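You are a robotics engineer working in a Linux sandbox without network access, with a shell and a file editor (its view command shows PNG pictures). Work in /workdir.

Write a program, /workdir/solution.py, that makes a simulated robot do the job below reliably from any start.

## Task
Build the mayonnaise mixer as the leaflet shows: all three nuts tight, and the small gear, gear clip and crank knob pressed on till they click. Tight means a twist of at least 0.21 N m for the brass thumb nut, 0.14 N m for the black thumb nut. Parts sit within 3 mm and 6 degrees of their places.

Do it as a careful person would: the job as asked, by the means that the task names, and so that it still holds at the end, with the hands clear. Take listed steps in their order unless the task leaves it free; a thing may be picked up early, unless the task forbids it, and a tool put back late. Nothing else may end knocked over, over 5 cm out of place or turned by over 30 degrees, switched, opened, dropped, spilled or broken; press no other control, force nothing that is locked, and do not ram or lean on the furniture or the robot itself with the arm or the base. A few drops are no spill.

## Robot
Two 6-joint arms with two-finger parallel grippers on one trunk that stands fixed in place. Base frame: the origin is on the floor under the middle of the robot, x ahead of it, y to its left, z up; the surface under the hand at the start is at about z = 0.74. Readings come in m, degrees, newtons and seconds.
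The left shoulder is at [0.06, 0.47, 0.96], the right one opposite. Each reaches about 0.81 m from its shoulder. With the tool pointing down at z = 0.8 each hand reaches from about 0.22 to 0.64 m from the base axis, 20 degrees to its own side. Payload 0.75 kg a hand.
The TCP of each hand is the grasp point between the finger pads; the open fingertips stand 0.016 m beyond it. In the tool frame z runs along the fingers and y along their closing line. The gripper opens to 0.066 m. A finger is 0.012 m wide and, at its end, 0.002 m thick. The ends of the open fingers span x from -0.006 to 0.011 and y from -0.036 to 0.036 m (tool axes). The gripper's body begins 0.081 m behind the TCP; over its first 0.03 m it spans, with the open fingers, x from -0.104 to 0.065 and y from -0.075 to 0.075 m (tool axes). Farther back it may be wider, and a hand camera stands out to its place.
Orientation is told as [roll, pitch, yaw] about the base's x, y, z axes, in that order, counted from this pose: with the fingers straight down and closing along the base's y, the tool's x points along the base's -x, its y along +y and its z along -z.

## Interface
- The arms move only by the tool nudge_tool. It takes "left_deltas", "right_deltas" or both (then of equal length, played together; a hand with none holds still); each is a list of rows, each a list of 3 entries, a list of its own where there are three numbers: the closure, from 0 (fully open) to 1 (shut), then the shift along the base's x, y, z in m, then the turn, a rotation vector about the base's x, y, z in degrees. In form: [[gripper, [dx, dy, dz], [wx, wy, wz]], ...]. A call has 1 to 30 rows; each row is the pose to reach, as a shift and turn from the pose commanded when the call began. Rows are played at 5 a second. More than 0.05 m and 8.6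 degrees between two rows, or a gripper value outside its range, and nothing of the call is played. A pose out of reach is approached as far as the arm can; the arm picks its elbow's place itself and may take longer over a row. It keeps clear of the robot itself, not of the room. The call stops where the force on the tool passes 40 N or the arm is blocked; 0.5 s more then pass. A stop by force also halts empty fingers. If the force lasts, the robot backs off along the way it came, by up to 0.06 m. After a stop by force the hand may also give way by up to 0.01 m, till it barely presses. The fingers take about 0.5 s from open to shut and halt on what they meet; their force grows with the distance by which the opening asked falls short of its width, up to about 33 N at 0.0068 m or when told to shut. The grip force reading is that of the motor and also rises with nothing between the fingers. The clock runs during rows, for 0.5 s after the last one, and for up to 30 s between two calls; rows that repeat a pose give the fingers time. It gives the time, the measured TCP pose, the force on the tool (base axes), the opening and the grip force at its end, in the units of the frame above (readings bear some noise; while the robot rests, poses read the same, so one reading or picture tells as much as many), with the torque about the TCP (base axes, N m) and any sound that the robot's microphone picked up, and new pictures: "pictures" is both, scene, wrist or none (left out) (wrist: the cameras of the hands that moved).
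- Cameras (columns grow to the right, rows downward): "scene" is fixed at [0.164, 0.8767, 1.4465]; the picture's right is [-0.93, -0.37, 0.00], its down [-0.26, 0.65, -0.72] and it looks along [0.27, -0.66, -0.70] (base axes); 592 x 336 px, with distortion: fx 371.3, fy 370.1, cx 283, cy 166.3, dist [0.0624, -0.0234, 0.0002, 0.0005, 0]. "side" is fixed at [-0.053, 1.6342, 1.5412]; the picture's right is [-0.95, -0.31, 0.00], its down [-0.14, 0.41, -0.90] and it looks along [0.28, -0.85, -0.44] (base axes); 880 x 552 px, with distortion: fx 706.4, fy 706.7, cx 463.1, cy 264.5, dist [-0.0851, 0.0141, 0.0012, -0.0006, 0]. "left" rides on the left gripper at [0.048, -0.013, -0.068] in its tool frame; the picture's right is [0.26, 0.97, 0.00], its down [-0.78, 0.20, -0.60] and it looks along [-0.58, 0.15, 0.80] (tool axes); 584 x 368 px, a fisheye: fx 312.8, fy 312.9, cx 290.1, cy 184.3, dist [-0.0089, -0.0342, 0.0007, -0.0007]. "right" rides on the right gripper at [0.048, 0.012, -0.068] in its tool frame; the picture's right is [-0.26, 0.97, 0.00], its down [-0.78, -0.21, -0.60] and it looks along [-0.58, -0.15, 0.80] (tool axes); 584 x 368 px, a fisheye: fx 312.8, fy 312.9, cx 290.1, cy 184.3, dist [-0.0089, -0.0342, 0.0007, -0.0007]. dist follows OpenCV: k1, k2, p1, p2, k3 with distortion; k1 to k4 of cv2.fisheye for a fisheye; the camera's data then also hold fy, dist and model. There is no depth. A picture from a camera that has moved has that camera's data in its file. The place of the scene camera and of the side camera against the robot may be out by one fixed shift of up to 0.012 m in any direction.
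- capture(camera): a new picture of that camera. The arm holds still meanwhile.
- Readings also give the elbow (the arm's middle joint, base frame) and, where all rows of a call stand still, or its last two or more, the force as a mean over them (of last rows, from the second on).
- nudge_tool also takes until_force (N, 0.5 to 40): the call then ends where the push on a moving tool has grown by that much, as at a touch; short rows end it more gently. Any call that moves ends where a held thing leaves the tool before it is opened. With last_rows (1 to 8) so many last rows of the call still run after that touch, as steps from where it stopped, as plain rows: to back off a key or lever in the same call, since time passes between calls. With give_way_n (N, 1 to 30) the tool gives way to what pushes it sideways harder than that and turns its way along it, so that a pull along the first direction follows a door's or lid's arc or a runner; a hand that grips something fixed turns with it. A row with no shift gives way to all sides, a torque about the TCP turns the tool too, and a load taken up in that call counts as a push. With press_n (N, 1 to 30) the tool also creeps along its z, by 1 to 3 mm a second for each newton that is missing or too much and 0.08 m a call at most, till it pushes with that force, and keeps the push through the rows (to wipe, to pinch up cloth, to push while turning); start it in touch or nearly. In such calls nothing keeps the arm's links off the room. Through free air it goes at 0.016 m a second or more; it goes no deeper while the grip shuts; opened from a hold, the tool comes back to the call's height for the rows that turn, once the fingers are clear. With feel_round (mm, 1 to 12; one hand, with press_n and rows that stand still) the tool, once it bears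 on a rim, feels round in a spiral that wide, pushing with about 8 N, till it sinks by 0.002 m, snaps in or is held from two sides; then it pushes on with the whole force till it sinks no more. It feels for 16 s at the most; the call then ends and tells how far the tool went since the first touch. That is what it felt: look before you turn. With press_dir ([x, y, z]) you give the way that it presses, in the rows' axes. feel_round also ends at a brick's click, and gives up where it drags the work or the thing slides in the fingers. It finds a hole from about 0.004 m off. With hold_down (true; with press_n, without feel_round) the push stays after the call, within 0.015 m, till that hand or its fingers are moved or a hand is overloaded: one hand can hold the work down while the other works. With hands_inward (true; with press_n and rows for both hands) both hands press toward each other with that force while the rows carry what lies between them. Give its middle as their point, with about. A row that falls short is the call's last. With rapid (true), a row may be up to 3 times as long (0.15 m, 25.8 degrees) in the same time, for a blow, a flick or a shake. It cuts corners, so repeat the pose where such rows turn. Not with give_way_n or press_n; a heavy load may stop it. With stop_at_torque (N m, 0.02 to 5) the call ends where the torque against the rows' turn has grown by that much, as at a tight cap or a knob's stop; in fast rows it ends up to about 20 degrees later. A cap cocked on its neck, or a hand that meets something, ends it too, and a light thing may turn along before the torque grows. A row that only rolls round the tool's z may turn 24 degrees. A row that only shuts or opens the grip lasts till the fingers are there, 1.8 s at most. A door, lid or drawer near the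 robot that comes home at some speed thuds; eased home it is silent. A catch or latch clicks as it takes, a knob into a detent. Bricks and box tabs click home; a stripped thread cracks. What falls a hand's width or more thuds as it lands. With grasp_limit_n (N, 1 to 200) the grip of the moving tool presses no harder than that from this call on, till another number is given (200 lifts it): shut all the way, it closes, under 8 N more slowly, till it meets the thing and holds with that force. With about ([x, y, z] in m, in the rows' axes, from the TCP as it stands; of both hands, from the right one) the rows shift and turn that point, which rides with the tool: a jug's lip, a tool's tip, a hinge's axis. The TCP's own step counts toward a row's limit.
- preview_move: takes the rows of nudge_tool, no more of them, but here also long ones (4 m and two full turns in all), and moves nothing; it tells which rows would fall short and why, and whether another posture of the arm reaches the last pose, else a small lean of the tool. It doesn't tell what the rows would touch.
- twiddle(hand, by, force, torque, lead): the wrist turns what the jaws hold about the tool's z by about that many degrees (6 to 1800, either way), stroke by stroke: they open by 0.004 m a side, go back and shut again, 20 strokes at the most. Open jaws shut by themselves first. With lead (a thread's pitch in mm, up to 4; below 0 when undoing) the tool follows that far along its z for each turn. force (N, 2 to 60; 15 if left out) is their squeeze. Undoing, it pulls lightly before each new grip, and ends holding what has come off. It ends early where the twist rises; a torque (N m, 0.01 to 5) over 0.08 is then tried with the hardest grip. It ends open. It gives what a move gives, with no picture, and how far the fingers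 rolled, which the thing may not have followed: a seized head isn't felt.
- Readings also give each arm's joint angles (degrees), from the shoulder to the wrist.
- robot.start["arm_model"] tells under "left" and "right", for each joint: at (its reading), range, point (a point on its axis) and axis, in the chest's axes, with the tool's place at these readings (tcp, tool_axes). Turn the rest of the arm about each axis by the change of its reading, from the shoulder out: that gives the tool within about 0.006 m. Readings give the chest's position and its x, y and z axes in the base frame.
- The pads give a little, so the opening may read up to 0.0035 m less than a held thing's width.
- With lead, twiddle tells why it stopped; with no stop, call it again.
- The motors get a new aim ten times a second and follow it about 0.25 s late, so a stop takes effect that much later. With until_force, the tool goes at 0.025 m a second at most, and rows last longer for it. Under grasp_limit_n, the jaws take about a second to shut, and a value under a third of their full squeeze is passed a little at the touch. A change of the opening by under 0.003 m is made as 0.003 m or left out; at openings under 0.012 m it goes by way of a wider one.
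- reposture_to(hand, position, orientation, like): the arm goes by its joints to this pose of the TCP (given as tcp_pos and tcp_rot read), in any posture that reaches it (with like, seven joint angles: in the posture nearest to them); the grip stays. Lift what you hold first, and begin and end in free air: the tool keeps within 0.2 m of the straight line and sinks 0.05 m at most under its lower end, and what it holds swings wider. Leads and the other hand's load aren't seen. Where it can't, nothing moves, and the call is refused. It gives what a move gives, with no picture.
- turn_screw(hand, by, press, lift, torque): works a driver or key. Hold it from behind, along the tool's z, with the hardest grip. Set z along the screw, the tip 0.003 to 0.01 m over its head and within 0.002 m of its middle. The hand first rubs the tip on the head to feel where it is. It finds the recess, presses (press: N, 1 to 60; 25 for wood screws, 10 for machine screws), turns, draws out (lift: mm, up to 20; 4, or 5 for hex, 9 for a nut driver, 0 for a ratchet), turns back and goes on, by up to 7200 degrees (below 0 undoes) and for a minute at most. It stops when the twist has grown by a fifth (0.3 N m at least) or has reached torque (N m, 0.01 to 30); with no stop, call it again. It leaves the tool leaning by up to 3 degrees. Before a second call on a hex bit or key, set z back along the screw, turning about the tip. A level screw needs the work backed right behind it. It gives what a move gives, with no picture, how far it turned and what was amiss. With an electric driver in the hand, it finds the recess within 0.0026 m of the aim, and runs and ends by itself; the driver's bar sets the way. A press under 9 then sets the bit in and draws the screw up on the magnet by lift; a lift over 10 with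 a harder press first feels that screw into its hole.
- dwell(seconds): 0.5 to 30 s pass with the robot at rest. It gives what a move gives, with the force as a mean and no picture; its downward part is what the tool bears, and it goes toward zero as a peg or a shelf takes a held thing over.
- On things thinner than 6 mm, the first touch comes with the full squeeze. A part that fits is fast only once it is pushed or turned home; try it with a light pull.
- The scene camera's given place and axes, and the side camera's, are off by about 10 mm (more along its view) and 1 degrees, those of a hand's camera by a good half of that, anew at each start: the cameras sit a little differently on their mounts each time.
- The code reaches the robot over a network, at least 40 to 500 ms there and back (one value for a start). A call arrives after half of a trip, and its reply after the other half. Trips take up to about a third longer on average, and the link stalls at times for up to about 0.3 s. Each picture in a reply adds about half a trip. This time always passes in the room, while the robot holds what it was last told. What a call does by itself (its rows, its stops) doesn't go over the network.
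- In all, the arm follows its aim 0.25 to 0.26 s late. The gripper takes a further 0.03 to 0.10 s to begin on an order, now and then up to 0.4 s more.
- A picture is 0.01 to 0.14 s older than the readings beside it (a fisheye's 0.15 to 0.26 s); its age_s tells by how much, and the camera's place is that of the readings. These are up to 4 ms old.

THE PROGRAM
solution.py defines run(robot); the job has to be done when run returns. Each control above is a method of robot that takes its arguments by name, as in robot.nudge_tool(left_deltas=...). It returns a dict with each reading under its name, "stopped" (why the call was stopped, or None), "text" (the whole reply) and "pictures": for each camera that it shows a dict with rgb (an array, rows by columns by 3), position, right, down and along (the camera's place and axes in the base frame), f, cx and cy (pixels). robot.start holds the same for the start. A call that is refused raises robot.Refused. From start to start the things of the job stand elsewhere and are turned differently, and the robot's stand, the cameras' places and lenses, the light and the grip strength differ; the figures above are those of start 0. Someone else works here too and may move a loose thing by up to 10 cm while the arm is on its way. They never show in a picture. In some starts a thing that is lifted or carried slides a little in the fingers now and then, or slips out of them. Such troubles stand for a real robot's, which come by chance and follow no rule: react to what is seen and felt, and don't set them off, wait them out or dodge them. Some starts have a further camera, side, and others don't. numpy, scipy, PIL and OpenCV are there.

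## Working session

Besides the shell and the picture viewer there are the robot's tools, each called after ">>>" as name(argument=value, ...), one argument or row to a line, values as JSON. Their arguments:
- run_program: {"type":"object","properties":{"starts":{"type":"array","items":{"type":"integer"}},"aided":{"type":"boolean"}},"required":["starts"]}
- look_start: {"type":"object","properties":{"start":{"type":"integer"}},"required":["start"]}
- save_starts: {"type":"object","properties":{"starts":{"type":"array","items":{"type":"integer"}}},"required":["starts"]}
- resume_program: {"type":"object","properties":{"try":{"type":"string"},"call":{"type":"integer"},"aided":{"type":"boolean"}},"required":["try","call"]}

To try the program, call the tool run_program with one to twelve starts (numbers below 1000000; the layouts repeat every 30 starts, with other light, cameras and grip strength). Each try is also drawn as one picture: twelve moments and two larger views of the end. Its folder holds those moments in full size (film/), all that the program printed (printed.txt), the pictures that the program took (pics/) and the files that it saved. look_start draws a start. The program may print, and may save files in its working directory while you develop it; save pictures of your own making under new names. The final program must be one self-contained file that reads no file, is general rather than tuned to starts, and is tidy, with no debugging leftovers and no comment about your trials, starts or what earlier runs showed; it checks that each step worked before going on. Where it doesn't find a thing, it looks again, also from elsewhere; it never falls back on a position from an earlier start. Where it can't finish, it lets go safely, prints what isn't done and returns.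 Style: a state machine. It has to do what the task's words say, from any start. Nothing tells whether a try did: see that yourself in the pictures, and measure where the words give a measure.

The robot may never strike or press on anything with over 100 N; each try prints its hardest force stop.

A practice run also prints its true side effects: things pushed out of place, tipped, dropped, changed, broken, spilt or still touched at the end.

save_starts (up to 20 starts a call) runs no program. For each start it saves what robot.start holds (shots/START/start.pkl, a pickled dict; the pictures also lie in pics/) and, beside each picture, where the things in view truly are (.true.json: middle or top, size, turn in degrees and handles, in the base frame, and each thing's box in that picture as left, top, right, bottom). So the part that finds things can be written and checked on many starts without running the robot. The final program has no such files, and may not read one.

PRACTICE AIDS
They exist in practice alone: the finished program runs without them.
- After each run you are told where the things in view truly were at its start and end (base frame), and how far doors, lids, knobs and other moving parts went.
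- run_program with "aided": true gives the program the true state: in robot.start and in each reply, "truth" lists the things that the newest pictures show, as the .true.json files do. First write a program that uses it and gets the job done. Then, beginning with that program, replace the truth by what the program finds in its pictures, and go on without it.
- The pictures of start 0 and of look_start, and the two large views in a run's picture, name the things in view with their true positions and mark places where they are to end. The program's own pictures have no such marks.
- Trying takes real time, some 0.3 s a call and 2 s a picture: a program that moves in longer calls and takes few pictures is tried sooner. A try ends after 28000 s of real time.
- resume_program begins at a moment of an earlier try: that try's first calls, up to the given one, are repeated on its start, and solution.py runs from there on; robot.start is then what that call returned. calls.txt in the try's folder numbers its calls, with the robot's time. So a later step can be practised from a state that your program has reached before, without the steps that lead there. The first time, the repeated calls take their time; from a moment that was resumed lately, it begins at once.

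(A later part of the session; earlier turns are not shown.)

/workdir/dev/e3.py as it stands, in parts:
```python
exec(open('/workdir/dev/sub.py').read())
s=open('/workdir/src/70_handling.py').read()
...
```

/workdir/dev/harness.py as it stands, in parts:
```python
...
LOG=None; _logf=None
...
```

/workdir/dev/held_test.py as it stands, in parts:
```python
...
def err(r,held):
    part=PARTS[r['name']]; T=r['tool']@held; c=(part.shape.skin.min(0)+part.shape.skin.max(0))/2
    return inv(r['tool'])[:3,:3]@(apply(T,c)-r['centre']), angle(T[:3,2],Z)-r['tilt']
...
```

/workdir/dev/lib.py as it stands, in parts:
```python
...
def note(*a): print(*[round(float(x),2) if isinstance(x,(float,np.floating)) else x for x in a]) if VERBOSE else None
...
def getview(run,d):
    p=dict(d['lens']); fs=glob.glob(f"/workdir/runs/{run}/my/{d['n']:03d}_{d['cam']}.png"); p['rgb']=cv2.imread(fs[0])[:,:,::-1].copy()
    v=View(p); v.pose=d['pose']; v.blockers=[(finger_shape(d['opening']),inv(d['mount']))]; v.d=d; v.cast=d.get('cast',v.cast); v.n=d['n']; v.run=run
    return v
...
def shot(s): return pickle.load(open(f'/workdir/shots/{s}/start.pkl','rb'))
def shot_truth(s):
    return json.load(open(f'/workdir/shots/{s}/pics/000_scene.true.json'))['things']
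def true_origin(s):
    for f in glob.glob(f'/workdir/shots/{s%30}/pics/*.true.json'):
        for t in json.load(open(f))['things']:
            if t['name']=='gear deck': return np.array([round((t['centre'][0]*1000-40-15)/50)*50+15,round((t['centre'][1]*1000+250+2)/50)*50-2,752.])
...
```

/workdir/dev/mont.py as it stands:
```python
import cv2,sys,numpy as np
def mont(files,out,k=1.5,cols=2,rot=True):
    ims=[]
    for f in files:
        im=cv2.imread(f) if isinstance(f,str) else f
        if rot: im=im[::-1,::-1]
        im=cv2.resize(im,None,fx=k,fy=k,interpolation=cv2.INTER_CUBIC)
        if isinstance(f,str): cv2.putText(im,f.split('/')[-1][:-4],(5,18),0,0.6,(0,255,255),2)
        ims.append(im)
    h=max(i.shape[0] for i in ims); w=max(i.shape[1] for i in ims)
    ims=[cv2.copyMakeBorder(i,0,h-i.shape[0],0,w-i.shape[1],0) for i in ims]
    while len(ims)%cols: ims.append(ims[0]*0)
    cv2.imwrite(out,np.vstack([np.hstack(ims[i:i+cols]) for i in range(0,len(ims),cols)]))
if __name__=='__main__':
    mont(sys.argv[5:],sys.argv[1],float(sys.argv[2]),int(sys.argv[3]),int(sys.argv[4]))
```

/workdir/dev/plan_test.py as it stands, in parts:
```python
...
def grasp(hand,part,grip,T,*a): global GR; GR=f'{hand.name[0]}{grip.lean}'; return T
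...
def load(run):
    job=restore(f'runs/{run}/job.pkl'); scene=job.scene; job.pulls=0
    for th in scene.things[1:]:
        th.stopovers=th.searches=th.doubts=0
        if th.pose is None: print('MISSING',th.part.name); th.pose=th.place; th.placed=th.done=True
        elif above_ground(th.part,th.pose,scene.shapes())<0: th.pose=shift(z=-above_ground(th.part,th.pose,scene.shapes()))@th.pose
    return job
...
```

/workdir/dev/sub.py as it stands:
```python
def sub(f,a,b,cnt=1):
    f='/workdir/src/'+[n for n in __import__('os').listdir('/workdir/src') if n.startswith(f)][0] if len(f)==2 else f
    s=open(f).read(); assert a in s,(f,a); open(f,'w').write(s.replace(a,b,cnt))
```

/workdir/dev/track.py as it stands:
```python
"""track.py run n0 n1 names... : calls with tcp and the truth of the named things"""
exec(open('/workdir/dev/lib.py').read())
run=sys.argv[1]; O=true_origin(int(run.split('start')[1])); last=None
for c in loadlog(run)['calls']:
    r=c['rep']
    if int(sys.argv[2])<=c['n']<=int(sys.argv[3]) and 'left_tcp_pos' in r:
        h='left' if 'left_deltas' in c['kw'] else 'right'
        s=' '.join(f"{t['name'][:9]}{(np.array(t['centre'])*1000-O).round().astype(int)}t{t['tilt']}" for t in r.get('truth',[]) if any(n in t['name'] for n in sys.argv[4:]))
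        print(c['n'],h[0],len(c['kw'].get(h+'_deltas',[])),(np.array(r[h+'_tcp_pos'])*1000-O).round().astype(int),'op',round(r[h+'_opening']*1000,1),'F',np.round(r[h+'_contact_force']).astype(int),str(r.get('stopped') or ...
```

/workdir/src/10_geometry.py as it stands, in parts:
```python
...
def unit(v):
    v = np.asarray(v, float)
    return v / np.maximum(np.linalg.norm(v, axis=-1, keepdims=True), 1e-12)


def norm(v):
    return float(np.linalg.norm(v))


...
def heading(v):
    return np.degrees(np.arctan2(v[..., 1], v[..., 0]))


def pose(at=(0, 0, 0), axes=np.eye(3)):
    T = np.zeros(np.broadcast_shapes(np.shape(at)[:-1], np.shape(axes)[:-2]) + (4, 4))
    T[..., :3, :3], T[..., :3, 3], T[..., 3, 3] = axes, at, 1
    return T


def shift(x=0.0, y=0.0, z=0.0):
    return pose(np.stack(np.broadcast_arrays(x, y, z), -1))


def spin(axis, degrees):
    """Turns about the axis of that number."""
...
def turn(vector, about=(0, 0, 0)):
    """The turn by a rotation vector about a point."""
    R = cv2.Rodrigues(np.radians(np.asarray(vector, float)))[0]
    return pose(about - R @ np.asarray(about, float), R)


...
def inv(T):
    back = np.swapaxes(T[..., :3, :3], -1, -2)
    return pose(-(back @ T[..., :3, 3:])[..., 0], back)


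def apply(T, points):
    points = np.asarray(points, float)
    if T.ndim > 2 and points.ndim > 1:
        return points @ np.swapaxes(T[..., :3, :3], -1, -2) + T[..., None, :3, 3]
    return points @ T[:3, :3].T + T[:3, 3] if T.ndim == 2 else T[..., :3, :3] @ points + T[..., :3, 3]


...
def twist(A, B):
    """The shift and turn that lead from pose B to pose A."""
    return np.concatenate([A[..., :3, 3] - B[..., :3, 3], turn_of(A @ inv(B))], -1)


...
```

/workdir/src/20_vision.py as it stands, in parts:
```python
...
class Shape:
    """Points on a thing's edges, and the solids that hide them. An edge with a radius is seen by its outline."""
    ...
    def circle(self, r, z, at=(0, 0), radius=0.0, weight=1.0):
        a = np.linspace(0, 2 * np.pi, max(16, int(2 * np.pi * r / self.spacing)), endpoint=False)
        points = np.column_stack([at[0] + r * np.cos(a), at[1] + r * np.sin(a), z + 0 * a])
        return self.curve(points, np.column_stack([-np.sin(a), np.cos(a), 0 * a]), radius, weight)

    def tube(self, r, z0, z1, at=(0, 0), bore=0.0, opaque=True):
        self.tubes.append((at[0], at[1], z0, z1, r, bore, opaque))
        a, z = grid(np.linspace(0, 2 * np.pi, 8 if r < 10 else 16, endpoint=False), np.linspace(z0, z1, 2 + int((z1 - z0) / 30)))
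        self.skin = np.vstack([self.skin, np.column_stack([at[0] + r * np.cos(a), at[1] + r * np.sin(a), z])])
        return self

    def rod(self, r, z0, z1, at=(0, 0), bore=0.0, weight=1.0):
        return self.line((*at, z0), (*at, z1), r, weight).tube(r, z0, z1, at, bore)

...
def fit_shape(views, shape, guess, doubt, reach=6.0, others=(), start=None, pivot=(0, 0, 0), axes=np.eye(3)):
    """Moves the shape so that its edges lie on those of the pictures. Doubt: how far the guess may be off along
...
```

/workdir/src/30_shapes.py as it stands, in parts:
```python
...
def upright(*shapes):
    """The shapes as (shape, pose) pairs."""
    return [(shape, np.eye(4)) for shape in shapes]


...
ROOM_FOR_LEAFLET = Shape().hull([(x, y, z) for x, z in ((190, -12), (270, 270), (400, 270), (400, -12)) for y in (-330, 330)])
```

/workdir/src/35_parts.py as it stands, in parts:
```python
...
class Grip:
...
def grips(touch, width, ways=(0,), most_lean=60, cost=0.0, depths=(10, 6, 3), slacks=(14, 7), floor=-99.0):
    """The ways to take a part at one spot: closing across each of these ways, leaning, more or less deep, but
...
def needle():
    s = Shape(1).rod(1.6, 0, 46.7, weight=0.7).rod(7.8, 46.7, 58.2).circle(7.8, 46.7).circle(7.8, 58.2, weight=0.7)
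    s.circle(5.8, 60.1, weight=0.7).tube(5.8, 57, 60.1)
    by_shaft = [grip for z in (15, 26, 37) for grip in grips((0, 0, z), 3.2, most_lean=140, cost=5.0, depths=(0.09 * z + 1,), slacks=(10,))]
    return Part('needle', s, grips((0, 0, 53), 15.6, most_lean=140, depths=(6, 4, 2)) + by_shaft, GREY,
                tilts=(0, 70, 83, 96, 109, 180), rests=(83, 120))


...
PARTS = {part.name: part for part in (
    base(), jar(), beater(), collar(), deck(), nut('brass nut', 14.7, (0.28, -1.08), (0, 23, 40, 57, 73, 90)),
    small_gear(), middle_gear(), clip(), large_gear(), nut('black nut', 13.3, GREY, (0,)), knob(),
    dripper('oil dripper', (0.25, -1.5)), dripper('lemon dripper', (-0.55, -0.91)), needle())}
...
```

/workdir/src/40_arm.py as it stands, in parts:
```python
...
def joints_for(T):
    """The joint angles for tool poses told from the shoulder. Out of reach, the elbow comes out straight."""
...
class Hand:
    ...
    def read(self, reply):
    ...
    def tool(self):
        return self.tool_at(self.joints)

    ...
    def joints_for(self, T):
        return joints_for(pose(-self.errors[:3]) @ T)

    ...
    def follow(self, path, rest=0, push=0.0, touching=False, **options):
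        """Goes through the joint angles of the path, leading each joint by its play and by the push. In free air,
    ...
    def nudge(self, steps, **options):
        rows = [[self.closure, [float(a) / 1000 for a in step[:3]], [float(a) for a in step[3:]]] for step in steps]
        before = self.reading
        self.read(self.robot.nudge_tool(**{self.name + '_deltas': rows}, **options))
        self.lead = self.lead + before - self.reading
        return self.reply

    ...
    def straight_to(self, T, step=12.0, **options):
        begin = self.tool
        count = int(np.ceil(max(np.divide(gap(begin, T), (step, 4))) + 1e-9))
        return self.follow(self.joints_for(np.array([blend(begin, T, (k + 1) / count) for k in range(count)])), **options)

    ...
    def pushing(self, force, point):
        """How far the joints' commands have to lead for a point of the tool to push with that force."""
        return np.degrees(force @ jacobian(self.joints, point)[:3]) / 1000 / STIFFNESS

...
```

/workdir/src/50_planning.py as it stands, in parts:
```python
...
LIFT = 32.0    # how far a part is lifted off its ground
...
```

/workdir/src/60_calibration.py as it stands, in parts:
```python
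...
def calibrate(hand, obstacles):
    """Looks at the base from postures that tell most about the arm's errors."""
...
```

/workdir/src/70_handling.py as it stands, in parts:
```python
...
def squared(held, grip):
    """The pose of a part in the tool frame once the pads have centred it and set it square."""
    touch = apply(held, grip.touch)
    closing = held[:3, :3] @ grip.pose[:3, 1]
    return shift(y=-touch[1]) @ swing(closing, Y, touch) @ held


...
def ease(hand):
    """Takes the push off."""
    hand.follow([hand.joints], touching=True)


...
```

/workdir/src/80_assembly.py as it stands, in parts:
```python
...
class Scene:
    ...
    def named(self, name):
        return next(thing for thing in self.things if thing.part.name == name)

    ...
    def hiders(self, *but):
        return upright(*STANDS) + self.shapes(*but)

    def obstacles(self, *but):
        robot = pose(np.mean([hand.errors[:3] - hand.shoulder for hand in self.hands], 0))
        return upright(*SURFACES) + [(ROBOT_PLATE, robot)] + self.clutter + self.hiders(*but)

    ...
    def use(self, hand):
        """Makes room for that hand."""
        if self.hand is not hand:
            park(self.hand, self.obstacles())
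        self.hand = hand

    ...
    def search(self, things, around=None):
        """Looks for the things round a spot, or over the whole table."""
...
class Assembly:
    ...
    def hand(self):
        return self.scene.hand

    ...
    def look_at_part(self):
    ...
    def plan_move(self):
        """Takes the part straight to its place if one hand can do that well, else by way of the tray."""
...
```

```bash
cd /workdir && export OMP_NUM_THREADS=1 OPENBLAS_NUM_THREADS=1; python3 - <<'E'
exec(open('/workdir/dev/sub.py').read())
sub('35',"""    s = Shape(1).rod(1.6, 0, 46.7, weight=0.7).rod(7.8, 46.7, 58.2).circle(7.8, 46.7).circle(7.8, 58.2, weight=0.7)
    s.circle(5.8, 60.1, weight=0.7).tube(5.8, 57, 60.1)""","""    s = Shape(1).rod(2.2, 1, 46.5, weight=0.35).rod(7.8, 46.5, 58.1).circle(7.8, 46.5).circle(7.8, 58.1, weight=0.7)
    s.circle(5.9, 60.1, weight=0.7).tube(5.9, 57, 60.1).circle(1.5, 0, weight=3).circle(2.2, 0.8, weight=3).tube(1.5, 0, 1)""")
sub('35',"grips((0, 0, z), 3.2,","grips((0, 0, z), 4.4,")
E
cat > dev/t2.py <<'E'
__name__='x'
exec(open('/workdir/dev/held_test.py').read())
def cands(r,held,sd):
    view=getview(r['run'],r['d']); view.pose=r['d']['mount']; grip=Grip(**r['grip']); down,touch=-r['tool'][2,:3]*(1,0,1),apply(held,grip.touch)
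    out=[]
    for a in (0,3.5,7):
        for b in (0,-7,7,-15,15):
            f=fit_shape([view],PARTS[r['name']].shape,pose(a*down)@turn(b*Y,touch)@held,[1.5,0.4,1.5,1.0,sd,1.5],10,pivot=grip.touch,axes=held[:3,:3].T)
            t=twist(f.pose@pose(grip.touch),held@pose(grip.touch)); out.append((f.score,a,b,norm(t[:3]),norm(t[3:]),*err(r,f.pose)[0],err(r,f.pose)[1],f.count))
    return np.array(out)
R=[r for r in D if r['first'] and r['run'] not in('026_start68',)]
k=int(sys.argv[1])
res=[(r['name'],r['run'],r['d']['n'],r['pulled'],np.r_[err(r,r['held'])[0],err(r,r['held'])[1]],cands(r,r['held'],(4,2)[k])) for r in R]
pickle.dump(res,open(f'/tmp/c{k}.pkl','wb'))
E
(python3 dev/t2.py 0 & python3 dev/t2.py 1; wait); cat > dev/t3.py <<'E'
import pickle,numpy as np
np.set_printoptions(precision=2,suppress=True,linewidth=170)
for k in (0,1):
  res=pickle.load(open(f'/tmp/c{k}.pkl','rb'))
  for label,pen in (('old',lambda c:0.04*((c[:,1]!=0)|(c[:,2]!=0))),('new',lambda c:0.008*c[:,3]+0.005*c[:,4]),('new2',lambda c:0.012*c[:,3]+0.012*c[:,4]),('new3',lambda c:0.006*c[:,3]+0.012*c[:,4]+0.02*((c[:,1]!=0)|(c[:,2]!=0)))):
    out={}
    for name,run,n,pulled,p,c in res:
        s=c[:,0]-pen(c); b=c[s.argmax()]; e=b[5:9] if s.max()>0.3 else p
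        good=run[:3]=='026' and not pulled or name in('jar','beater','collar','deck','brass nut')
        out.setdefault(name,[]).append((abs(e[3]),np.hypot(e[0],e[2]) if good else np.nan,abs(p[3]),np.hypot(p[0],p[2]) if good else np.nan))
    if k==0 and label=='old': print('prior   ',' '.join(f"{n[:6]} {np.sqrt(np.nanmean(np.array(o)[:,2]**2)):.1f}/{np.sqrt(np.nanmean(np.array(o)[:,3]**2)):.1f}" for n,o in out.items()))
    print(k,f'{label:5}',' '.join(f"{n[:6]} {np.sqrt(np.nanmean(np.array(o)[:,0]**2)):.1f}/{np.sqrt(np.nanmean(np.array(o)[:,1]**2)):.1f}" for n,o in out.items()),'| bad tilt',sum((np.array(o)[:,0]>4.5).sum() for o in out.values()))
E
python3 dev/t3.py
```

```text
prior    jar 1.8/3.3 beater 0.8/1.5 collar 0.5/2.2 deck 0.4/2.3 brass  1.1/2.3 small  1.0/1.9 middle 0.6/1.5 clip 1.0/1.2 large  0.6/1.2 black  1.2/1.0 knob 1.1/1.5 oil dr 0.7/1.5 lemon  0.7/1.8 needle 1.9/1.9
0 old   jar 0.9/1.5 beater 0.6/1.3 collar 0.4/1.2 deck 0.4/2.3 brass  1.7/2.0 small  2.7/1.7 middle 0.5/1.4 clip 0.7/1.1 large  0.6/1.0 black  1.0/0.7 knob 1.4/1.2 oil dr 0.8/1.1 lemon  1.0/1.5 needle 3.9/1.2 | bad tilt 8
0 new   jar 0.9/1.6 beater 0.6/1.4 collar 0.4/1.2 deck 0.4/2.3 brass  1.4/2.0 small  2.1/1.5 middle 0.6/1.4 clip 0.7/1.2 large  0.6/1.0 black  1.0/0.7 knob 1.5/1.2 oil dr 0.8/1.1 lemon  0.9/1.5 needle 1.8/1.3 | bad tilt 3
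0 new2  jar 0.9/1.6 beater 0.6/1.4 collar 0.4/1.2 deck 0.4/2.3 brass  1.2/2.0 small  2.1/1.5 middle 0.6/1.4 clip 0.7/1.2 large  0.5/1.0 black  1.0/0.7 knob 1.4/1.2 oil dr 0.8/1.1 lemon  0.9/1.5 needle 2.1/1.7 | bad tilt 4
0 new3  jar 0.9/1.6 beater 0.6/1.4 collar 0.4/1.2 deck 0.4/2.3 brass  1.5/2.0 small  2.0/1.5 middle 0.5/1.4 clip 0.7/1.1 large  0.6/1.0 black  1.0/0.7 knob 1.5/1.1 oil dr 0.8/1.1 lemon  1.0/1.5 needle 2.1/1.7 | bad tilt 4
1 old   jar 0.9/1.6 beater 0.7/1.3 collar 0.4/1.2 deck 0.4/2.3 brass  1.7/2.0 small  2.5/1.7 middle 0.5/1.4 clip 0.7/1.1 large  0.6/1.0 black  1.4/0.7 knob 1.8/1.2 oil dr 0.7/1.1 lemon  0.9/1.5 needle 3.0/1.3 | bad tilt 8
1 new   jar 0.9/1.6 beater 0.7/1.4 collar 0.4/1.2 deck 0.4/2.3 brass  1.4/2.1 small  2.1/1.5 middle 0.6/1.4 clip 0.8/1.2 large  0.6/1.1 black  1.1/0.7 knob 1.9/1.2 oil dr 0.8/1.1 lemon  0.9/1.5 needle 2.0/1.5 | bad tilt 5
1 new2  jar 0.9/1.6 beater 0.6/1.4 collar 0.4/1.2 deck 0.4/2.3 brass  1.2/2.0 small  2.0/1.5 middle 0.6/1.4 clip 0.8/1.2 large  0.6/1.0 black  1.0/0.7 knob 1.4/1.2 oil dr 0.7/1.1 lemon  0.8/1.5 needle 2.0/1.7 | bad tilt 3
1 new3  jar 0.9/1.6 beater 0.6/1.4 collar 0.4/1.2 deck 0.4/2.3 brass  1.5/2.0 small  2.0/1.5 middle 0.5/1.4 clip 0.7/1.1 large  0.6/1.0 black  1.0/0.7 knob 1.4/1.2 oil dr 0.7/1.1 lemon  0.9/1.5 needle 2.0/1.9 | bad tilt 2
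```

```bash
cd /workdir && for r in runs/026_start*; do s=${r##*start}; [ $s = 68 -o $s = 72 ] && continue; echo "$s: $(grep SETBACK $r/log.txt | sed 's/.*SETBACK the //; s/(.*//' | uniq -c | awk '{$1=$1};1' | tr '\n' ';')"; done; echo; grep -h " parent " runs/026_start{64,65,66,69,70,71,73,74,76,81}/log.txt | wc -l; python3 - <<'E'
import re,glob,numpy as np
np.set_printoptions(precision=1,suppress=True,linewidth=170)
rows={}
for f in glob.glob('/workdir/runs/026_start*/log.txt'):
    if '68' in f or '72' in f: continue
    name=None; ent=[]
    for l in open(f):
        m=re.search(r'STATE carry_part (.*)',l)
        if m: name=m.group(1)
        m=re.search(r'parent (\S+) (\d+) \[(.*)\]',l)
        if m: cur=[float(m.group(1)),int(m.group(2)),*map(float,m.group(3).split()[:3]),0,0]; rows.setdefault(name,[]).append(cur)
        m=re.search(r'entering (\S+) (\S+)',l)
        if m: cur[5]+=1
        if 'seating' in l: cur[6]+=1
for n,r in rows.items():
    r=np.array(r); print(f'{n:14}',len(r),'score',np.percentile(r[:,0],(0,50)).round(2),'count',np.percentile(r[:,1],(0,50)),'mean',r[:,2:5].mean(0),'sd',r[:,2:5].std(0),'max',np.abs(r[:,2:5]).max(0),'entering',np.bincount(r[:,5].astype(int))[1:],'seating',np.bincount(r[:,6].astype(int))[1:])
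E
```

```text
64: 1 black nut is not where it was;
65: 1 jar is not where it was;
66: 6 needle is not in its place;
69: 
70: 2 brass nut is not in its place;1 fingers missed the clip;1 clip is not where it was;
71: 1 fingers missed the knob;
73: 1 black nut is not before the fingers;1 black nut is not where it was;1 black nut is not in its place;
74: 3 needle is not in its place;
76: 5 brass nut does not go on;1 brass nut is not in its place;1 small gear is not where it was;
81: 1 needle is not where it was;1 fingers missed the needle;1 needle is not where it was;1 needle is not in the fingers;

169
jar            10 score [0.3 0.5] count [406. 512.] mean [-0.7  0.4  0.2] sd [0.5 0.6 0.5] max [1.7 1.6 1. ] entering [2 6 1 1] seating [6 4]
beater         10 score [0.4 0.6] count [128. 296.] mean [-0.5 -0.1 -1.1] sd [1.  1.  0.3] max [1.9 2.3 1.7] entering [6 4] seating [0 4 6]
collar         10 score [0.2 0.5] count [ 86.  166.5] mean [-0.3 -0.7  0.2] sd [1.1 0.8 1.3] max [1.7 2.5 2.1] entering [7 3] seating [3 5 2]
deck           10 score [0.  0.8] count [ 0. 45.] mean [ 0.1 -0.   0.8] sd [0.6 0.6 1. ] max [1.2 1.4 2.7] entering [6 4] seating [2 4 4]
brass nut      26 score [0.  0.6] count [  0.  122.5] mean [-0.2 -0.5  0.1] sd [0.9 1.1 1.1] max [1.8 2.9 2.5] entering [16  3  1  6] seating []
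small gear     10 score [0.7 0.8] count [238. 377.] mean [-0.4 -0.6 -0. ] sd [0.5 0.4 0.4] max [1.1 1.3 0.8] entering [8 2] seating [ 0 10]
middle gear    10 score [0.8 0.8] count [128. 144.] mean [-0.3 -0.3 -0.2] sd [0.4 0.4 0.5] max [0.7 0.8 0.9] entering [4 6] seating [1 8 1]
clip           10 score [0.7 0.8] count [140.  212.5] mean [-0.1 -0.1 -0.1] sd [0.6 0.4 0.4] max [1.2 0.7 1.1] entering [5 4 1] seating [ 0 10]
large gear     10 score [0.  0.9] count [ 0.  64.5] mean [-0.5 -0.3 -0.1] sd [0.4 0.6 0.3] max [1.  1.2 0.6] entering [4 6] seating [1 7 2]
black nut      10 score [0.5 0.7] count [16. 30.] mean [-0.4 -0.5  0.6] sd [0.5 0.5 0.3] max [1.3 1.2 1.2] entering [9 1] seating []
knob           10 score [0.  0.7] count [ 0.  67.5] mean [-0.5 -0.2 -0.5] sd [0.5 0.4 0.7] max [1.4 1.1 1.5] entering [7 3] seating [3 7]
oil dripper    10 score [0.8 0.8] count [195. 337.] mean [-0.1  0.5  0.4] sd [0.6 0.7 0.4] max [1.1 2.2 1.2] entering [2 5 3] seating [6 4]
lemon dripper  10 score [0.7 0.9] count [ 16. 121.] mean [-0.2  0.1  0.1] sd [0.6 0.6 0.4] max [1.  1.4 0.9] entering [4 6] seating [4 6]
needle         23 score [0.  0.7] count [ 0. 68.] mean [-0.5 -0.3 -0.6] sd [0.9 1.3 0.8] max [2.2 3.4 2.8] entering [10 11  2] seating [ 7 11  5]
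```

```bash
cd /workdir && export OMP_NUM_THREADS=1 OPENBLAS_NUM_THREADS=1; show(){ n=$(grep -n "SETBACK the $2" runs/026_start$1/log.txt | head -1 | cut -d: -f1); echo "== $1"; sed -n "$((n-$3)),$((n+$4))p" runs/026_start$1/log.txt | grep -v "STATE \(choose\|plan\|recover\|take\|carry\|fit\|seat\|check\|look\|turn\)" | cut -c1-175; }; show 70 "brass nut is not" 16 22; show 70 "fingers missed the clip" 6 8; show 71 "fingers missed" 6 8; show 73 "black nut is not in its" 16 10; python3 dev/track.py 026_start81 634 640 needle | cut -c1-160
```

```text
== 70
[265 654s cpu134] plan right 2.29 least 1.2 1.09 lean 0 [ 0.   0.  10.5] 43.4
[266 658s cpu134] last look 0.6 181 [ 1.07 -0.03 -2.41  1.6   0.64 -0.  ]
[269 662s cpu134] gripped 29.1 29.4 [ 0.93 -1.25  0.11 -0.09 -0.2   0.17] 24.2
[270 664s cpu134] in hand 0.47 160 29.1 [ 1.01  0.01 -1.61 -1.24  1.41  0.02]
[272 672s cpu134] in hand 0.46 156 29.1 [-0.64  0.12  1.17  2.49 -0.7  -0.13]
[272 672s cpu134] parent 0.62 209 [ 0.04 -0.14  2.15  0.01 -0.36  0.72]
[276 676s cpu134] aimed [ 0.06 -0.31 14.49 -0.04  0.11 -0.1 ]
[277 677s cpu134] entering 0 -3.06 [-1.21 -0.41]
[277 677s cpu134] STATE start_nut brass nut
[277 677s cpu134] first stroke -325 330 180.0 8.04
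[283 691s cpu134] mixer 0.87 1118 [0.13 0.42 0.24 0.14 0.11 0.05] base [-0.87 -0.25] 0.72
[283 691s cpu134] CHECK brass nut 0.18 368 [-2.44  0.45  7.51] 9.07 TRUE [-19 -90 130] z [112 149] tilt 50
[283 691s cpu134] SETBACK the brass nut is not in its place
[285 696s cpu135] mixer 0.84 929 [ 0.05  0.07 -0.3   0.05  0.19  0.09] base [-0.87 -0.25] 0.72
[285 696s cpu135] CHECK brass nut 0.21 364 [ 0.31 -0.5   7.38] 5.09 TRUE [-19 -90 130] z [112 149] tilt 50
[285 696s cpu135] SETBACK the brass nut is not in its place
[285 696s cpu135] STATE search_part brass nut
[289 705s cpu146] claim brass nut 0.46 [-20.34 -92.19 131.31] True
[291 720s cpu147] spot brass nut 0.7 386 [ 0.12  0.96 -1.55] 50.41 0.0
[291 720s cpu147] plan right 2.72 least 1.28 1.09 lean 20 [ 0.   0.  10.5] 43.4
[292 725s cpu147] last look 0.71 144 [ 1.1   1.02  0.1  -0.89  0.75  0.14]
[296 729s cpu147] gripped 28.4 29.4 [-0.17  0.28  0.58  0.06  0.01 -0.22] 23.9
[297 731s cpu147] in hand 0.67 122 28.4 [-0.16 -0.19 -1.06  2.9  -0.92  1.86]
[299 736s cpu147] in hand 0.57 122 28.4 [ 0.3   0.04 -0.46  1.03 -1.59  0.68]
[299 736s cpu147] parent 0.86 52 [-0.05  1.26 -0.51 -0.01  0.15 -0.03]
== 70
[427 1064s cpu153] spot clip 0.71 365 [ 0.31  0.35 -0.5 ] 0.4 -0.56
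[427 1064s cpu153] plan right 3.86 least 2.03 1.75 lean -20 [0.  0.  8.5] 31
[428 1066s cpu153] last look 0.75 183 [ 0.59 -0.22 -0.39 -0.18 -0.63  0.  ]
[431 1070s cpu153] gripped 0.0 17 [-0.4  -0.33  1.29 -0.07 -0.24  0.08] 18.8
[431 1070s cpu153] SETBACK the fingers missed the clip
[435 1079s cpu154] spot clip 0.0 237 [ 15.07 -16.65  -0.87] 9.03 -2.13
[435 1079s cpu154] SETBACK the clip is not where it was
[435 1079s cpu154] STATE search_part clip
== 71
[573 1441s cpu151] plan right 7.43 least 2.14 1.73 lean -76 [ 0.  0. 42.] 30
[573 1441s cpu152] stopover 8.03 ('right', 44, array([-155., -380.,    0.]), np.float64(0.0))
[574 1448s cpu152] last look 0.62 219 [ 1.34  0.82 -1.51 -0.    0.01 -0.02]
[580 1455s cpu152] gripped 18.2 17 [ 0.46 -2.69  0.4   0.77 -0.54 -1.04] 32.9
[580 1455s cpu152] SETBACK the fingers missed the knob
[584 1467s cpu153] spot knob 0.66 423 [-0.2  -1.72 -1.56] 84.99 -1.2
[584 1467s cpu153] plan right 6.56 least 2.45 1.73 lean 60 [ 0.  0. 42.] 30
[585 1472s cpu153] last look 0.65 222 [-1.37  0.17  0.57  0.01  0.17  0.1 ]
== 73
[663 1493s cpu143] stroke 34.86 2132.55 0 [ 2.47 -1.15 -0.21] [ 3.37 -1.6 ] 0.11 32.7 None  [92.0]
[667 1503s cpu143] stroke 34.75 2167.3 0 [ 1.4  -1.43  0.68] [ 3.61 -1.71] 0.12 32.9 None  [58.0]
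[672 1512s cpu143] stroke 35.0 2202.3 0 [ 2.14 -0.72 -0.47] [ 3.56 -1.69] 0.09 33.0 None  [23.0]
[676 1523s cpu143] stroke 34.39 2236.7 0 [ 1.5  -1.59 -0.62] [ 3.6  -1.71] 0.3 33.1 None  [-11.0]
[680 1530s cpu143] stroke 11.58 2248.27 1 [ 0.61 -0.62  1.06] [ 3.38 -1.61] -0.28 32.5 stopped in row 8  [-19.0]
[686 1537s cpu143] stroke 7.72 2255.99 2 [ 0.2  -1.13  1.39] [ 3.4  -1.61] -0.37 33.0 stopped in row 6  [-18.0]
[687 1539s cpu143] last bit 0.55  [-20.0]
[691 1550s cpu143] mixer 0.91 240 [ 1.88 -2.04  0.12 -0.1   0.29 -2.36] base [-1.64  1.57] 0.46
[691 1550s cpu143] crank 0.66 1.65 3.31
[691 1550s cpu143] CHECK black nut 0.13 345 [2.02 1.2  0.57] 7.26 TRUE [ 95  -4 148] z [141 156] tilt 0
[691 1550s cpu143] SETBACK the black nut is not in its place
[693 1556s cpu144] mixer 0.93 449 [ 3.1  -1.8   0.88 -0.06  0.13 -2.22] base [-1.64  1.57] 0.46
[693 1556s cpu144] crank 0.66 1.63 -0.56
[693 1556s cpu144] CHECK black nut 0.71 342 [ 0.1  -0.7  -1.34] 1.88 TRUE [ 95  -4 148] z [141 156] tilt 0
[695 1564s cpu145] spot knob 0.66 468 [-2.06  0.38  0.46] 84.28 0.64
634 l 17 [-102  317   64] op 30.1 F [ 7 -7 -3]   drip need[-108  282    6]t83 drip need[-139  279    6]t83
635 l 2 [-106  314   42] op 30.1 F [ 1 -1  3]   =
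636 l 4 [-105  311   28] op 30.1 F [-3  5 14]   drip need[-108  282    6]t83 drip need[-138  279    8]t90
637 l 3 [-104  309   28] op 30.1 F [-3  6 18]   drip need[-108  282    6]t83 drip need[-138  278    8]t91
638 l 3 [-101  306   29] op 30.4 F [-4  8 18]   drip need[-108  282    6]t83 drip need[-136  276    8]t91
639 l 1 [-102  303   30] op 0.0 F [ 0  3 19]   drip need[-103  283    6]t84 drip need[-140  269    6]t83
640 l 1 [-106  307   17] op 30.1 F [ 0 -1  5]   drip need[-99 283   6]t83 drip need[-145  264    6]t83
```

```bash
cd /workdir && export OMP_NUM_THREADS=1 OPENBLAS_NUM_THREADS=1
python3 - <<'E'
exec(open('/workdir/dev/lib.py').read())
for s in (8,38,68,98,128,158):
    if os.path.exists(f'/workdir/shots/{s}/start.pkl'): print(s,shot(s)['left_tcp_pos'],shot(s)['right_tcp_pos'])
E
cat dev/build.py; cat > dev/m4.py <<'E'
def main(robot):
    job=Assembly(robot); sc=job.scene; hand=sc.hands[0]; sc.use(hand); calibrate(hand,sc.obstacles())
    sc.hands=[hand]; sc.clutter=upright(ROOM_FOR_LEAFLET); b=job.step=job.thing=sc.named('beater'); sc.named('jar').pose=shift(z=18)
    b.pose=shift(-114,190,1)@spin(2,-122); job.look_at_part(); job.plan_move(); grip=job.grip
    T=grasp(hand,b.part,grip,b.pose,sc.obstacles(),sc.hiders(b)); hand.load=b.part.shape,squared(inv(hand.tool)@T,grip)
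    O=np.array([465,48,752.]); T0=hand.tool; point=apply(hand.load[1],grip.touch)
    def tell(*a):
        t=LOG.truth['beater'][0]; d=LOG.truth['gear deck'][0]
        note(*a,'tcp',twist(hand.tool,T0),'F',hand.reply['left_contact_force'],'op',hand.opening,'beater',(np.array(t['centre'])*1000-O).round(),t['tilt'],t['yaw'],'deck',(np.array(d['centre'])*1000-O).round()[:2],d['yaw'],str(hand.reply['stopped'])[:30])
    def shove(F,T=None,rest=2):
        hand.follow(hand.joints_for(np.array([hand.tool if T is None else T]*2)),push=hand.pushing(np.array(F,float),point),touching=True,rest=rest); tell('shove',F)
    def free():
        hand.straight_to(shift(z=LIFT)@hand.tool,8,until_force=16); tell('lift'); ok=not hand.reply['stopped']
        if not ok: ease(hand); tell('eased')
        return ok
    tell('start',heading(hand.tool[:3,1]),grip.lean)
    def push(way):
        for f in (5,8,11,14,14): shove(f*unit(way)+2*Z)
    def screw(a):
        hand.straight_to(turn(a*Z,T[:3,3])@hand.tool,touching=True,rest=2); tell('twist',a)
    def rock():
        for f in (7,11):
            for way in (90,180,270,0): shove(f*spin(2,way)[:3,0]+5*Z)
    def tip(way,a=12):
        for k in range(3): hand.straight_to(turn(a/3*np.cross(Z,way),T[:3,3])@hand.tool,touching=True,rest=1); tell('tip',way)
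    plans=[lambda:push(Y),lambda:(screw(10),screw(10)),rock,lambda:push(-X),lambda:tip(Y),lambda:None]
    k=int(abs(robot.start['left_tcp_pos'][0]*1e4+robot.start['right_tcp_pos'][1]*1e4))
    k=PLAN.get(tuple(robot.start['left_tcp_pos']),k)%6
    for j in range(6):
        note('PLAN',(k+j)%6); plans[(k+j)%6]()
        if free(): note('FREE'); break
    hand.nudge([np.zeros(6)]*2,pictures='both'); tell('end')
    robot.dwell(seconds=3); tell('end')
E
```

```text
8 [0.3275, 0.2606, 1.0816] [0.3501, -0.0282, 0.994]
"""python3 dev/build.py [main.py] [run call] : src + harness + main -> solution.py ; no args: final build"""
import sys,glob,re
src=''.join(open(f).read() for f in sorted(glob.glob('/workdir/src/[0-9]*.py')))
if len(sys.argv)>1:
    src+=open('/workdir/dev/harness.py').read()
    if len(sys.argv)>2:
        import pickle
        class U(pickle.Unpickler): pass
        L=[]
        for run,n in zip(sys.argv[2::2],sys.argv[3::2]):
            c=[c for c in pickle.load(open(f'/workdir/runs/{run}/log.pkl','rb'))['calls'] if c['n']<=int(n) and 'left_tcp_pos' in c['rep']][-1]['rep']
            L.append((f'/workdir/runs/{run}',int(n),list(c['left_tcp_pos'])+list(c['right_tcp_pos'])))
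        src+=f"RESUMES={L}\n"
    src+=open(sys.argv[1]).read()
else:
    out=[]; 
    for l in src.split('\n'):
        if re.match(r'\s*(note|checkpoint)\(',l): continue
        out.append(l)
    src='\n'.join(out).rstrip()+'\n'
src="import os as _o\nfor _k in ('OMP_NUM_THREADS','OPENBLAS_NUM_THREADS'): _o.environ[_k]='1'\n"*(len(sys.argv)>1)+src
compile(src,'solution.py','exec'); open('/workdir/solution.py','w').write(src); print(len(src.split('\n')),'lines')
```

>>> save_starts(
  starts=[38,68,98,128,158],
)

```text
shots/38: start.pkl, pics/000_scene.true.json, pics/000_right.true.json, pics/000_left.true.json, pics/000_side.true.json
shots/68: start.pkl, pics/000_scene.true.json, pics/000_right.true.json, pics/000_left.true.json, pics/000_side.true.json
shots/98: start.pkl, pics/000_scene.true.json, pics/000_right.true.json, pics/000_left.true.json, pics/000_side.true.json
shots/128: start.pkl, pics/000_scene.true.json, pics/000_right.true.json, pics/000_left.true.json, pics/000_side.true.json
shots/158: start.pkl, pics/000_scene.true.json, pics/000_right.true.json, pics/000_left.true.json, pics/000_side.true.json
```

```bash
cd /workdir && export OMP_NUM_THREADS=1 OPENBLAS_NUM_THREADS=1; python3 - <<'E'
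exec(open('/workdir/dev/lib.py').read())
P={}
for k,s in enumerate((8,38,68,98,128,158)):
    print(s,shot(s)['left_tcp_pos'],[ (np.array(t['centre'])*1000-true_origin(s)).round() for t in shot_truth(s) if t['name']=='beater']); P[tuple(shot(s)['left_tcp_pos'])]=k
open('/workdir/dev/m4.py','a').write(f'PLAN={P}\n')
E
python3 dev/build.py dev/m4.py
```

```text
8 [0.3275, 0.2606, 1.0816] [array([-114.,  190.,   58.])]
38 [0.368, 0.2574, 1.0338] [array([-114.,  190.,   58.])]
68 [0.4273, 0.3401, 1.0299] [array([-114.,  190.,   58.])]
98 [0.3893, 0.3071, 1.0694] [array([-114.,  190.,   58.])]
128 [0.3367, 0.248, 1.0469] [array([-114.,  190.,   58.])]
158 [0.2958, 0.1943, 1.0938] [array([-114.,  190.,   58.])]
2485 lines
```

>>> run_program(
  starts=[8,38,68,98,128,158],
  aided=true,
)

```text
start 8: the program ran to its end; ended at 138 s after 56 calls; force stops 0; side effects: mixer beater is still touched; picture: runs/028_start8/film.png
truly, at the start (base frame, m): mixer jar middle [0.54, 0.239, 0.789], turned 73.0 degrees; beater middle [0.351, 0.238, 0.81], turned -122.0 degrees; splash collar middle [0.594, 0.454, 0.754], turned 64.0 degrees; gear deck middle [0.505, -0.202, 0.785], turned -90.0 degrees; middle gear middle [0.544, -0.25, 0.757], turned -44.0 degrees; large gear middle [0.349, -0.142, 0.763], turned -90.0 degrees; oil dripper middle [0.286, 0.503, 0.755], turned -3.0 degrees; drip needle middle [0.331, 0.404, 0.758], turned 109.0 degrees; lemon dripper middle [0.43, 0.369, 0.778], turned -72.0 degrees; drip needle middle [0.447, 0.576, 0.752], turned -36.0 degrees; brass thumb nut middle [0.3, -0.266, 0.759], turned 96.0 degrees; brass thumb nut middle [0.296, -0.317, 0.759], turned -161.0 degrees; small gear middle [0.559, -0.382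, 0.75], turned -161.0 degrees; gear clip middle [0.34, -0.017, 0.759], turned -90.0 degrees; black thumb nut middle [0.358, 0.027, 0.759], turned -155.0 degrees; crank knob middle [0.34, 0.113, 0.781], turned -90.0 degrees
truly, at the end (base frame, m): mixer jar middle [0.534, 0.24, 0.789], turned 74.0 degrees; beater middle [0.345, 0.238, 0.81], turned -116.0 degrees; splash collar middle [0.589, 0.455, 0.754], turned 61.0 degrees; gear deck middle [0.502, -0.201, 0.785], turned -89.0 degrees; middle gear middle [0.542, -0.249, 0.757], turned -43.0 degrees; large gear middle [0.346, -0.142, 0.763], turned -89.0 degrees; oil dripper middle [0.286, 0.503, 0.755], turned -3.0 degrees; drip needle middle [0.324, 0.402, 0.758], turned 110.0 degrees; lemon dripper middle [0.422, 0.369, 0.778], turned -72.0 degrees; drip needle middle [0.447, 0.576, 0.752], turned -36.0 degrees; brass thumb nut middle [0.298, -0.267, 0.759], turned 97.0 degrees; brass thumb nut middle [0.295, -0.318, 0.759], turned -161.0 degrees; small gear middle [0.559, -0.382, 0.75], turned -161.0 degrees; gear clip middle [0.336, -0.017, 0.759], turned -89.0 degrees; black thumb nut middle [0.354, 0.027, 0.759], turned -155.0 degrees; crank knob middle [0.335, 0.113, 0.781], turned -89.0 degrees

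start 38: the program ran to its end; ended at 112 s after 55 calls; force stops 0; side effects: mixer beater is still touched; picture: runs/028_start38/film.png
truly, at the start (base frame, m): mixer jar middle [0.54, 0.239, 0.789], turned 73.0 degrees; beater middle [0.351, 0.238, 0.81], turned -122.0 degrees; splash collar middle [0.594, 0.454, 0.754], turned 64.0 degrees; gear deck middle [0.505, -0.202, 0.785], turned -90.0 degrees; middle gear middle [0.544, -0.25, 0.757], turned -44.0 degrees; large gear middle [0.349, -0.142, 0.763], turned -90.0 degrees; oil dripper middle [0.286, 0.503, 0.755], turned -3.0 degrees; drip needle middle [0.331, 0.404, 0.758], turned 109.0 degrees; lemon dripper middle [0.43, 0.369, 0.778], turned -72.0 degrees; drip needle middle [0.447, 0.576, 0.752], turned -36.0 degrees; brass thumb nut middle [0.3, -0.266, 0.759], turned 96.0 degrees; brass thumb nut middle [0.296, -0.317, 0.759], turned -161.0 degrees; small gear middle [0.559, -0.382, 0.75], turned -161.0 degrees; gear clip middle [0.34, -0.017, 0.759], turned -90.0 degrees; black thumb nut middle [0.358, 0.027, 0.759], turned -155.0 degrees; crank knob middle [0.34, 0.113, 0.781], turned -90.0 degrees
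truly, at the end (base frame, m): mixer jar middle [0.537, 0.24, 0.789], turned 73.0 degrees; beater middle [0.348, 0.242, 0.809], turned -124.0 degrees; splash collar middle [0.592, 0.455, 0.754], turned 63.0 degrees; gear deck middle [0.504, -0.201, 0.785], turned -90.0 degrees; middle gear middle [0.543, -0.249, 0.757], turned -44.0 degrees; large gear middle [0.348, -0.142, 0.763], turned -90.0 degrees; oil dripper middle [0.286, 0.503, 0.755], turned -3.0 degrees; drip needle middle [0.328, 0.402, 0.758], turned 109.0 degrees; lemon dripper middle [0.427, 0.369, 0.778], turned -72.0 degrees; drip needle middle [0.447, 0.576, 0.752], turned -36.0 degrees; brass thumb nut middle [0.299, -0.266, 0.759], turned 96.0 degrees; brass thumb nut middle [0.296, -0.317, 0.759], turned -161.0 degrees; small gear middle [0.559, -0.382, 0.75], turned -161.0 degrees; gear clip middle [0.338, -0.017, 0.759], turned -90.0 degrees; black thumb nut middle [0.356, 0.027, 0.759], turned -155.0 degrees; crank knob middle [0.338, 0.113, 0.781], turned -90.0 degrees

start 68: the program ran to its end; ended at 109 s after 56 calls; force stops 0; side effects: mixer beater is still touched; picture: runs/028_start68/film.png
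truly, at the start (base frame, m): mixer jar middle [0.54, 0.239, 0.789], turned 73.0 degrees; beater middle [0.351, 0.238, 0.81], turned -122.0 degrees; splash collar middle [0.594, 0.454, 0.754], turned 64.0 degrees; gear deck middle [0.505, -0.202, 0.785], turned -90.0 degrees; middle gear middle [0.544, -0.25, 0.757], turned -44.0 degrees; large gear middle [0.349, -0.142, 0.763], turned -90.0 degrees; oil dripper middle [0.286, 0.503, 0.755], turned -3.0 degrees; drip needle middle [0.331, 0.404, 0.758], turned 109.0 degrees; lemon dripper middle [0.43, 0.369, 0.778], turned -72.0 degrees; drip needle middle [0.447, 0.576, 0.752], turned -36.0 degrees; brass thumb nut middle [0.3, -0.266, 0.759], turned 96.0 degrees; brass thumb nut middle [0.296, -0.317, 0.759], turned -161.0 degrees; small gear middle [0.559, -0.382, 0.75], turned -161.0 degrees; gear clip middle [0.34, -0.017, 0.759], turned -90.0 degrees; black thumb nut middle [0.358, 0.027, 0.759], turned -155.0 degrees; crank knob middle [0.34, 0.113, 0.781], turned -90.0 degrees
truly, at the end (base frame, m): mixer jar middle [0.535, 0.241, 0.789], turned 73.0 degrees; beater middle [0.346, 0.244, 0.809], turned -125.0 degrees; splash collar middle [0.59, 0.455, 0.754], turned 61.0 degrees; gear deck middle [0.503, -0.201, 0.785], turned -90.0 degrees; middle gear middle [0.543, -0.248, 0.757], turned -44.0 degrees; large gear middle [0.347, -0.142, 0.763], turned -90.0 degrees; oil dripper middle [0.286, 0.503, 0.755], turned -3.0 degrees; drip needle middle [0.325, 0.402, 0.758], turned 109.0 degrees; lemon dripper middle [0.424, 0.37, 0.778], turned -72.0 degrees; drip needle middle [0.447, 0.576, 0.752], turned -36.0 degrees; brass thumb nut middle [0.299, -0.266, 0.759], turned 97.0 degrees; brass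 thumb nut middle [0.295, -0.317, 0.759], turned -161.0 degrees; small gear middle [0.559, -0.382, 0.75], turned -161.0 degrees; gear clip middle [0.337, -0.017, 0.759], turned -90.0 degrees; black thumb nut middle [0.354, 0.027, 0.759], turned -155.0 degrees; crank knob middle [0.336, 0.113, 0.781], turned -90.0 degrees

start 98: the program ran to its end; ended at 124 s after 56 calls; force stops 0; side effects: mixer beater is still touched; picture: runs/028_start98/film.png
truly, at the start (base frame, m): mixer jar middle [0.54, 0.239, 0.789], turned 73.0 degrees; beater middle [0.351, 0.238, 0.81], turned -122.0 degrees; splash collar middle [0.594, 0.454, 0.754], turned 64.0 degrees; gear deck middle [0.505, -0.202, 0.785], turned -90.0 degrees; middle gear middle [0.544, -0.25, 0.757], turned -44.0 degrees; large gear middle [0.349, -0.142, 0.763], turned -90.0 degrees; oil dripper middle [0.286, 0.503, 0.755], turned -3.0 degrees; drip needle middle [0.331, 0.404, 0.758], turned 109.0 degrees; lemon dripper middle [0.43, 0.369, 0.778], turned -72.0 degrees; drip needle middle [0.447, 0.576, 0.752], turned -36.0 degrees; brass thumb nut middle [0.3, -0.266, 0.759], turned 96.0 degrees; brass thumb nut middle [0.296, -0.317, 0.759], turned -161.0 degrees; small gear middle [0.559, -0.382, 0.75], turned -161.0 degrees; gear clip middle [0.34, -0.017, 0.759], turned -90.0 degrees; black thumb nut middle [0.358, 0.027, 0.759], turned -155.0 degrees; crank knob middle [0.34, 0.113, 0.781], turned -90.0 degrees
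truly, at the end (base frame, m): mixer jar middle [0.538, 0.242, 0.789], turned 73.0 degrees; beater middle [0.35, 0.247, 0.809], turned -127.0 degrees; splash collar middle [0.595, 0.457, 0.754], turned 60.0 degrees; gear deck middle [0.503, -0.199, 0.785], turned -90.0 degrees; middle gear middle [0.543, -0.247, 0.757], turned -44.0 degrees; large gear middle [0.348, -0.139, 0.763], turned -90.0 degrees; oil dripper middle [0.286, 0.503, 0.755], turned -3.0 degrees; drip needle middle [0.33, 0.405, 0.758], turned 109.0 degrees; lemon dripper middle [0.428, 0.372, 0.778], turned -72.0 degrees; drip needle middle [0.447, 0.576, 0.752], turned -36.0 degrees; brass thumb nut middle [0.299, -0.263, 0.759], turned 96.0 degrees; brass thumb nut middle [0.295, -0.314, 0.759], turned -161.0 degrees; small gear middle [0.559, -0.382, 0.75], turned -161.0 degrees; gear clip middle [0.339, -0.014, 0.759], turned -90.0 degrees; black thumb nut middle [0.357, 0.03, 0.759], turned -155.0 degrees; crank knob middle [0.338, 0.116, 0.781], turned -90.0 degrees

start 128: the program ran to its end; ended at 114 s after 55 calls; force stops 0; side effects: mixer beater is still touched; picture: runs/028_start128/film.png
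truly, at the start (base frame, m): mixer jar middle [0.54, 0.239, 0.789], turned 73.0 degrees; beater middle [0.351, 0.238, 0.81], turned -122.0 degrees; splash collar middle [0.594, 0.454, 0.754], turned 64.0 degrees; gear deck middle [0.505, -0.202, 0.785], turned -90.0 degrees; middle gear middle [0.544, -0.25, 0.757], turned -44.0 degrees; large gear middle [0.349, -0.142, 0.763], turned -90.0 degrees; oil dripper middle [0.286, 0.503, 0.755], turned -3.0 degrees; drip needle middle [0.331, 0.404, 0.758], turned 109.0 degrees; lemon dripper middle [0.43, 0.369, 0.778], turned -72.0 degrees; drip needle middle [0.447, 0.576, 0.752], turned -36.0 degrees; brass thumb nut middle [0.3, -0.266, 0.759], turned 96.0 degrees; brass thumb nut middle [0.296, -0.317, 0.759], turned -161.0 degrees; small gear middle [0.559, -0.382, 0.75], turned -161.0 degrees; gear clip middle [0.34, -0.017, 0.759], turned -90.0 degrees; black thumb nut middle [0.358, 0.027, 0.759], turned -155.0 degrees; crank knob middle [0.34, 0.113, 0.781], turned -90.0 degrees
truly, at the end (base frame, m): mixer jar middle [0.535, 0.24, 0.789], turned 73.0 degrees; beater middle [0.346, 0.244, 0.809], turned -125.0 degrees; splash collar middle [0.59, 0.455, 0.754], turned 61.0 degrees; gear deck middle [0.503, -0.201, 0.785], turned -90.0 degrees; middle gear middle [0.543, -0.249, 0.757], turned -44.0 degrees; large gear middle [0.347, -0.142, 0.763], turned -90.0 degrees; oil dripper middle [0.286, 0.503, 0.755], turned -3.0 degrees; drip needle middle [0.325, 0.402, 0.758], turned 109.0 degrees; lemon dripper middle [0.424, 0.369, 0.778], turned -72.0 degrees; drip needle middle [0.447, 0.576, 0.752], turned -36.0 degrees; brass thumb nut middle [0.299, -0.267, 0.759], turned 97.0 degrees; brass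 thumb nut middle [0.295, -0.318, 0.759], turned -161.0 degrees; small gear middle [0.559, -0.382, 0.75], turned -161.0 degrees; gear clip middle [0.337, -0.017, 0.759], turned -90.0 degrees; black thumb nut middle [0.355, 0.027, 0.759], turned -155.0 degrees; crank knob middle [0.336, 0.113, 0.781], turned -90.0 degrees

start 158: the program ran to its end; ended at 130 s after 55 calls; force stops 0; side effects: mixer beater is still touched; picture: runs/028_start158/film.png
truly, at the start (base frame, m): mixer jar middle [0.54, 0.239, 0.789], turned 73.0 degrees; beater middle [0.351, 0.238, 0.81], turned -122.0 degrees; splash collar middle [0.594, 0.454, 0.754], turned 64.0 degrees; gear deck middle [0.505, -0.202, 0.785], turned -90.0 degrees; middle gear middle [0.544, -0.25, 0.757], turned -44.0 degrees; large gear middle [0.349, -0.142, 0.763], turned -90.0 degrees; oil dripper middle [0.286, 0.503, 0.755], turned -3.0 degrees; drip needle middle [0.331, 0.404, 0.758], turned 109.0 degrees; lemon dripper middle [0.43, 0.369, 0.778], turned -72.0 degrees; drip needle middle [0.447, 0.576, 0.752], turned -36.0 degrees; brass thumb nut middle [0.3, -0.266, 0.759], turned 96.0 degrees; brass thumb nut middle [0.296, -0.317, 0.759], turned -161.0 degrees; small gear middle [0.559, -0.382, 0.75], turned -161.0 degrees; gear clip middle [0.34, -0.017, 0.759], turned -90.0 degrees; black thumb nut middle [0.358, 0.027, 0.759], turned -155.0 degrees; crank knob middle [0.34, 0.113, 0.781], turned -90.0 degrees
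truly, at the end (base frame, m): mixer jar middle [0.537, 0.24, 0.789], turned 73.0 degrees; beater middle [0.349, 0.247, 0.809], turned -133.0 degrees; splash collar middle [0.592, 0.455, 0.754], turned 62.0 degrees; gear deck middle [0.504, -0.201, 0.785], turned -90.0 degrees; middle gear middle [0.543, -0.249, 0.757], turned -44.0 degrees; large gear middle [0.348, -0.142, 0.763], turned -90.0 degrees; oil dripper middle [0.286, 0.503, 0.755], turned -3.0 degrees; drip needle middle [0.328, 0.402, 0.758], turned 109.0 degrees; lemon dripper middle [0.427, 0.369, 0.778], turned -72.0 degrees; drip needle middle [0.447, 0.576, 0.752], turned -36.0 degrees; brass thumb nut middle [0.299, -0.266, 0.759], turned 96.0 degrees; brass thumb nut middle [0.295, -0.317, 0.759], turned -161.0 degrees; small gear middle [0.559, -0.382, 0.75], turned -161.0 degrees; gear clip middle [0.338, -0.017, 0.759], turned -90.0 degrees; black thumb nut middle [0.356, 0.027, 0.759], turned -155.0 degrees; crank knob middle [0.338, 0.113, 0.781], turned -90.0 degrees
```

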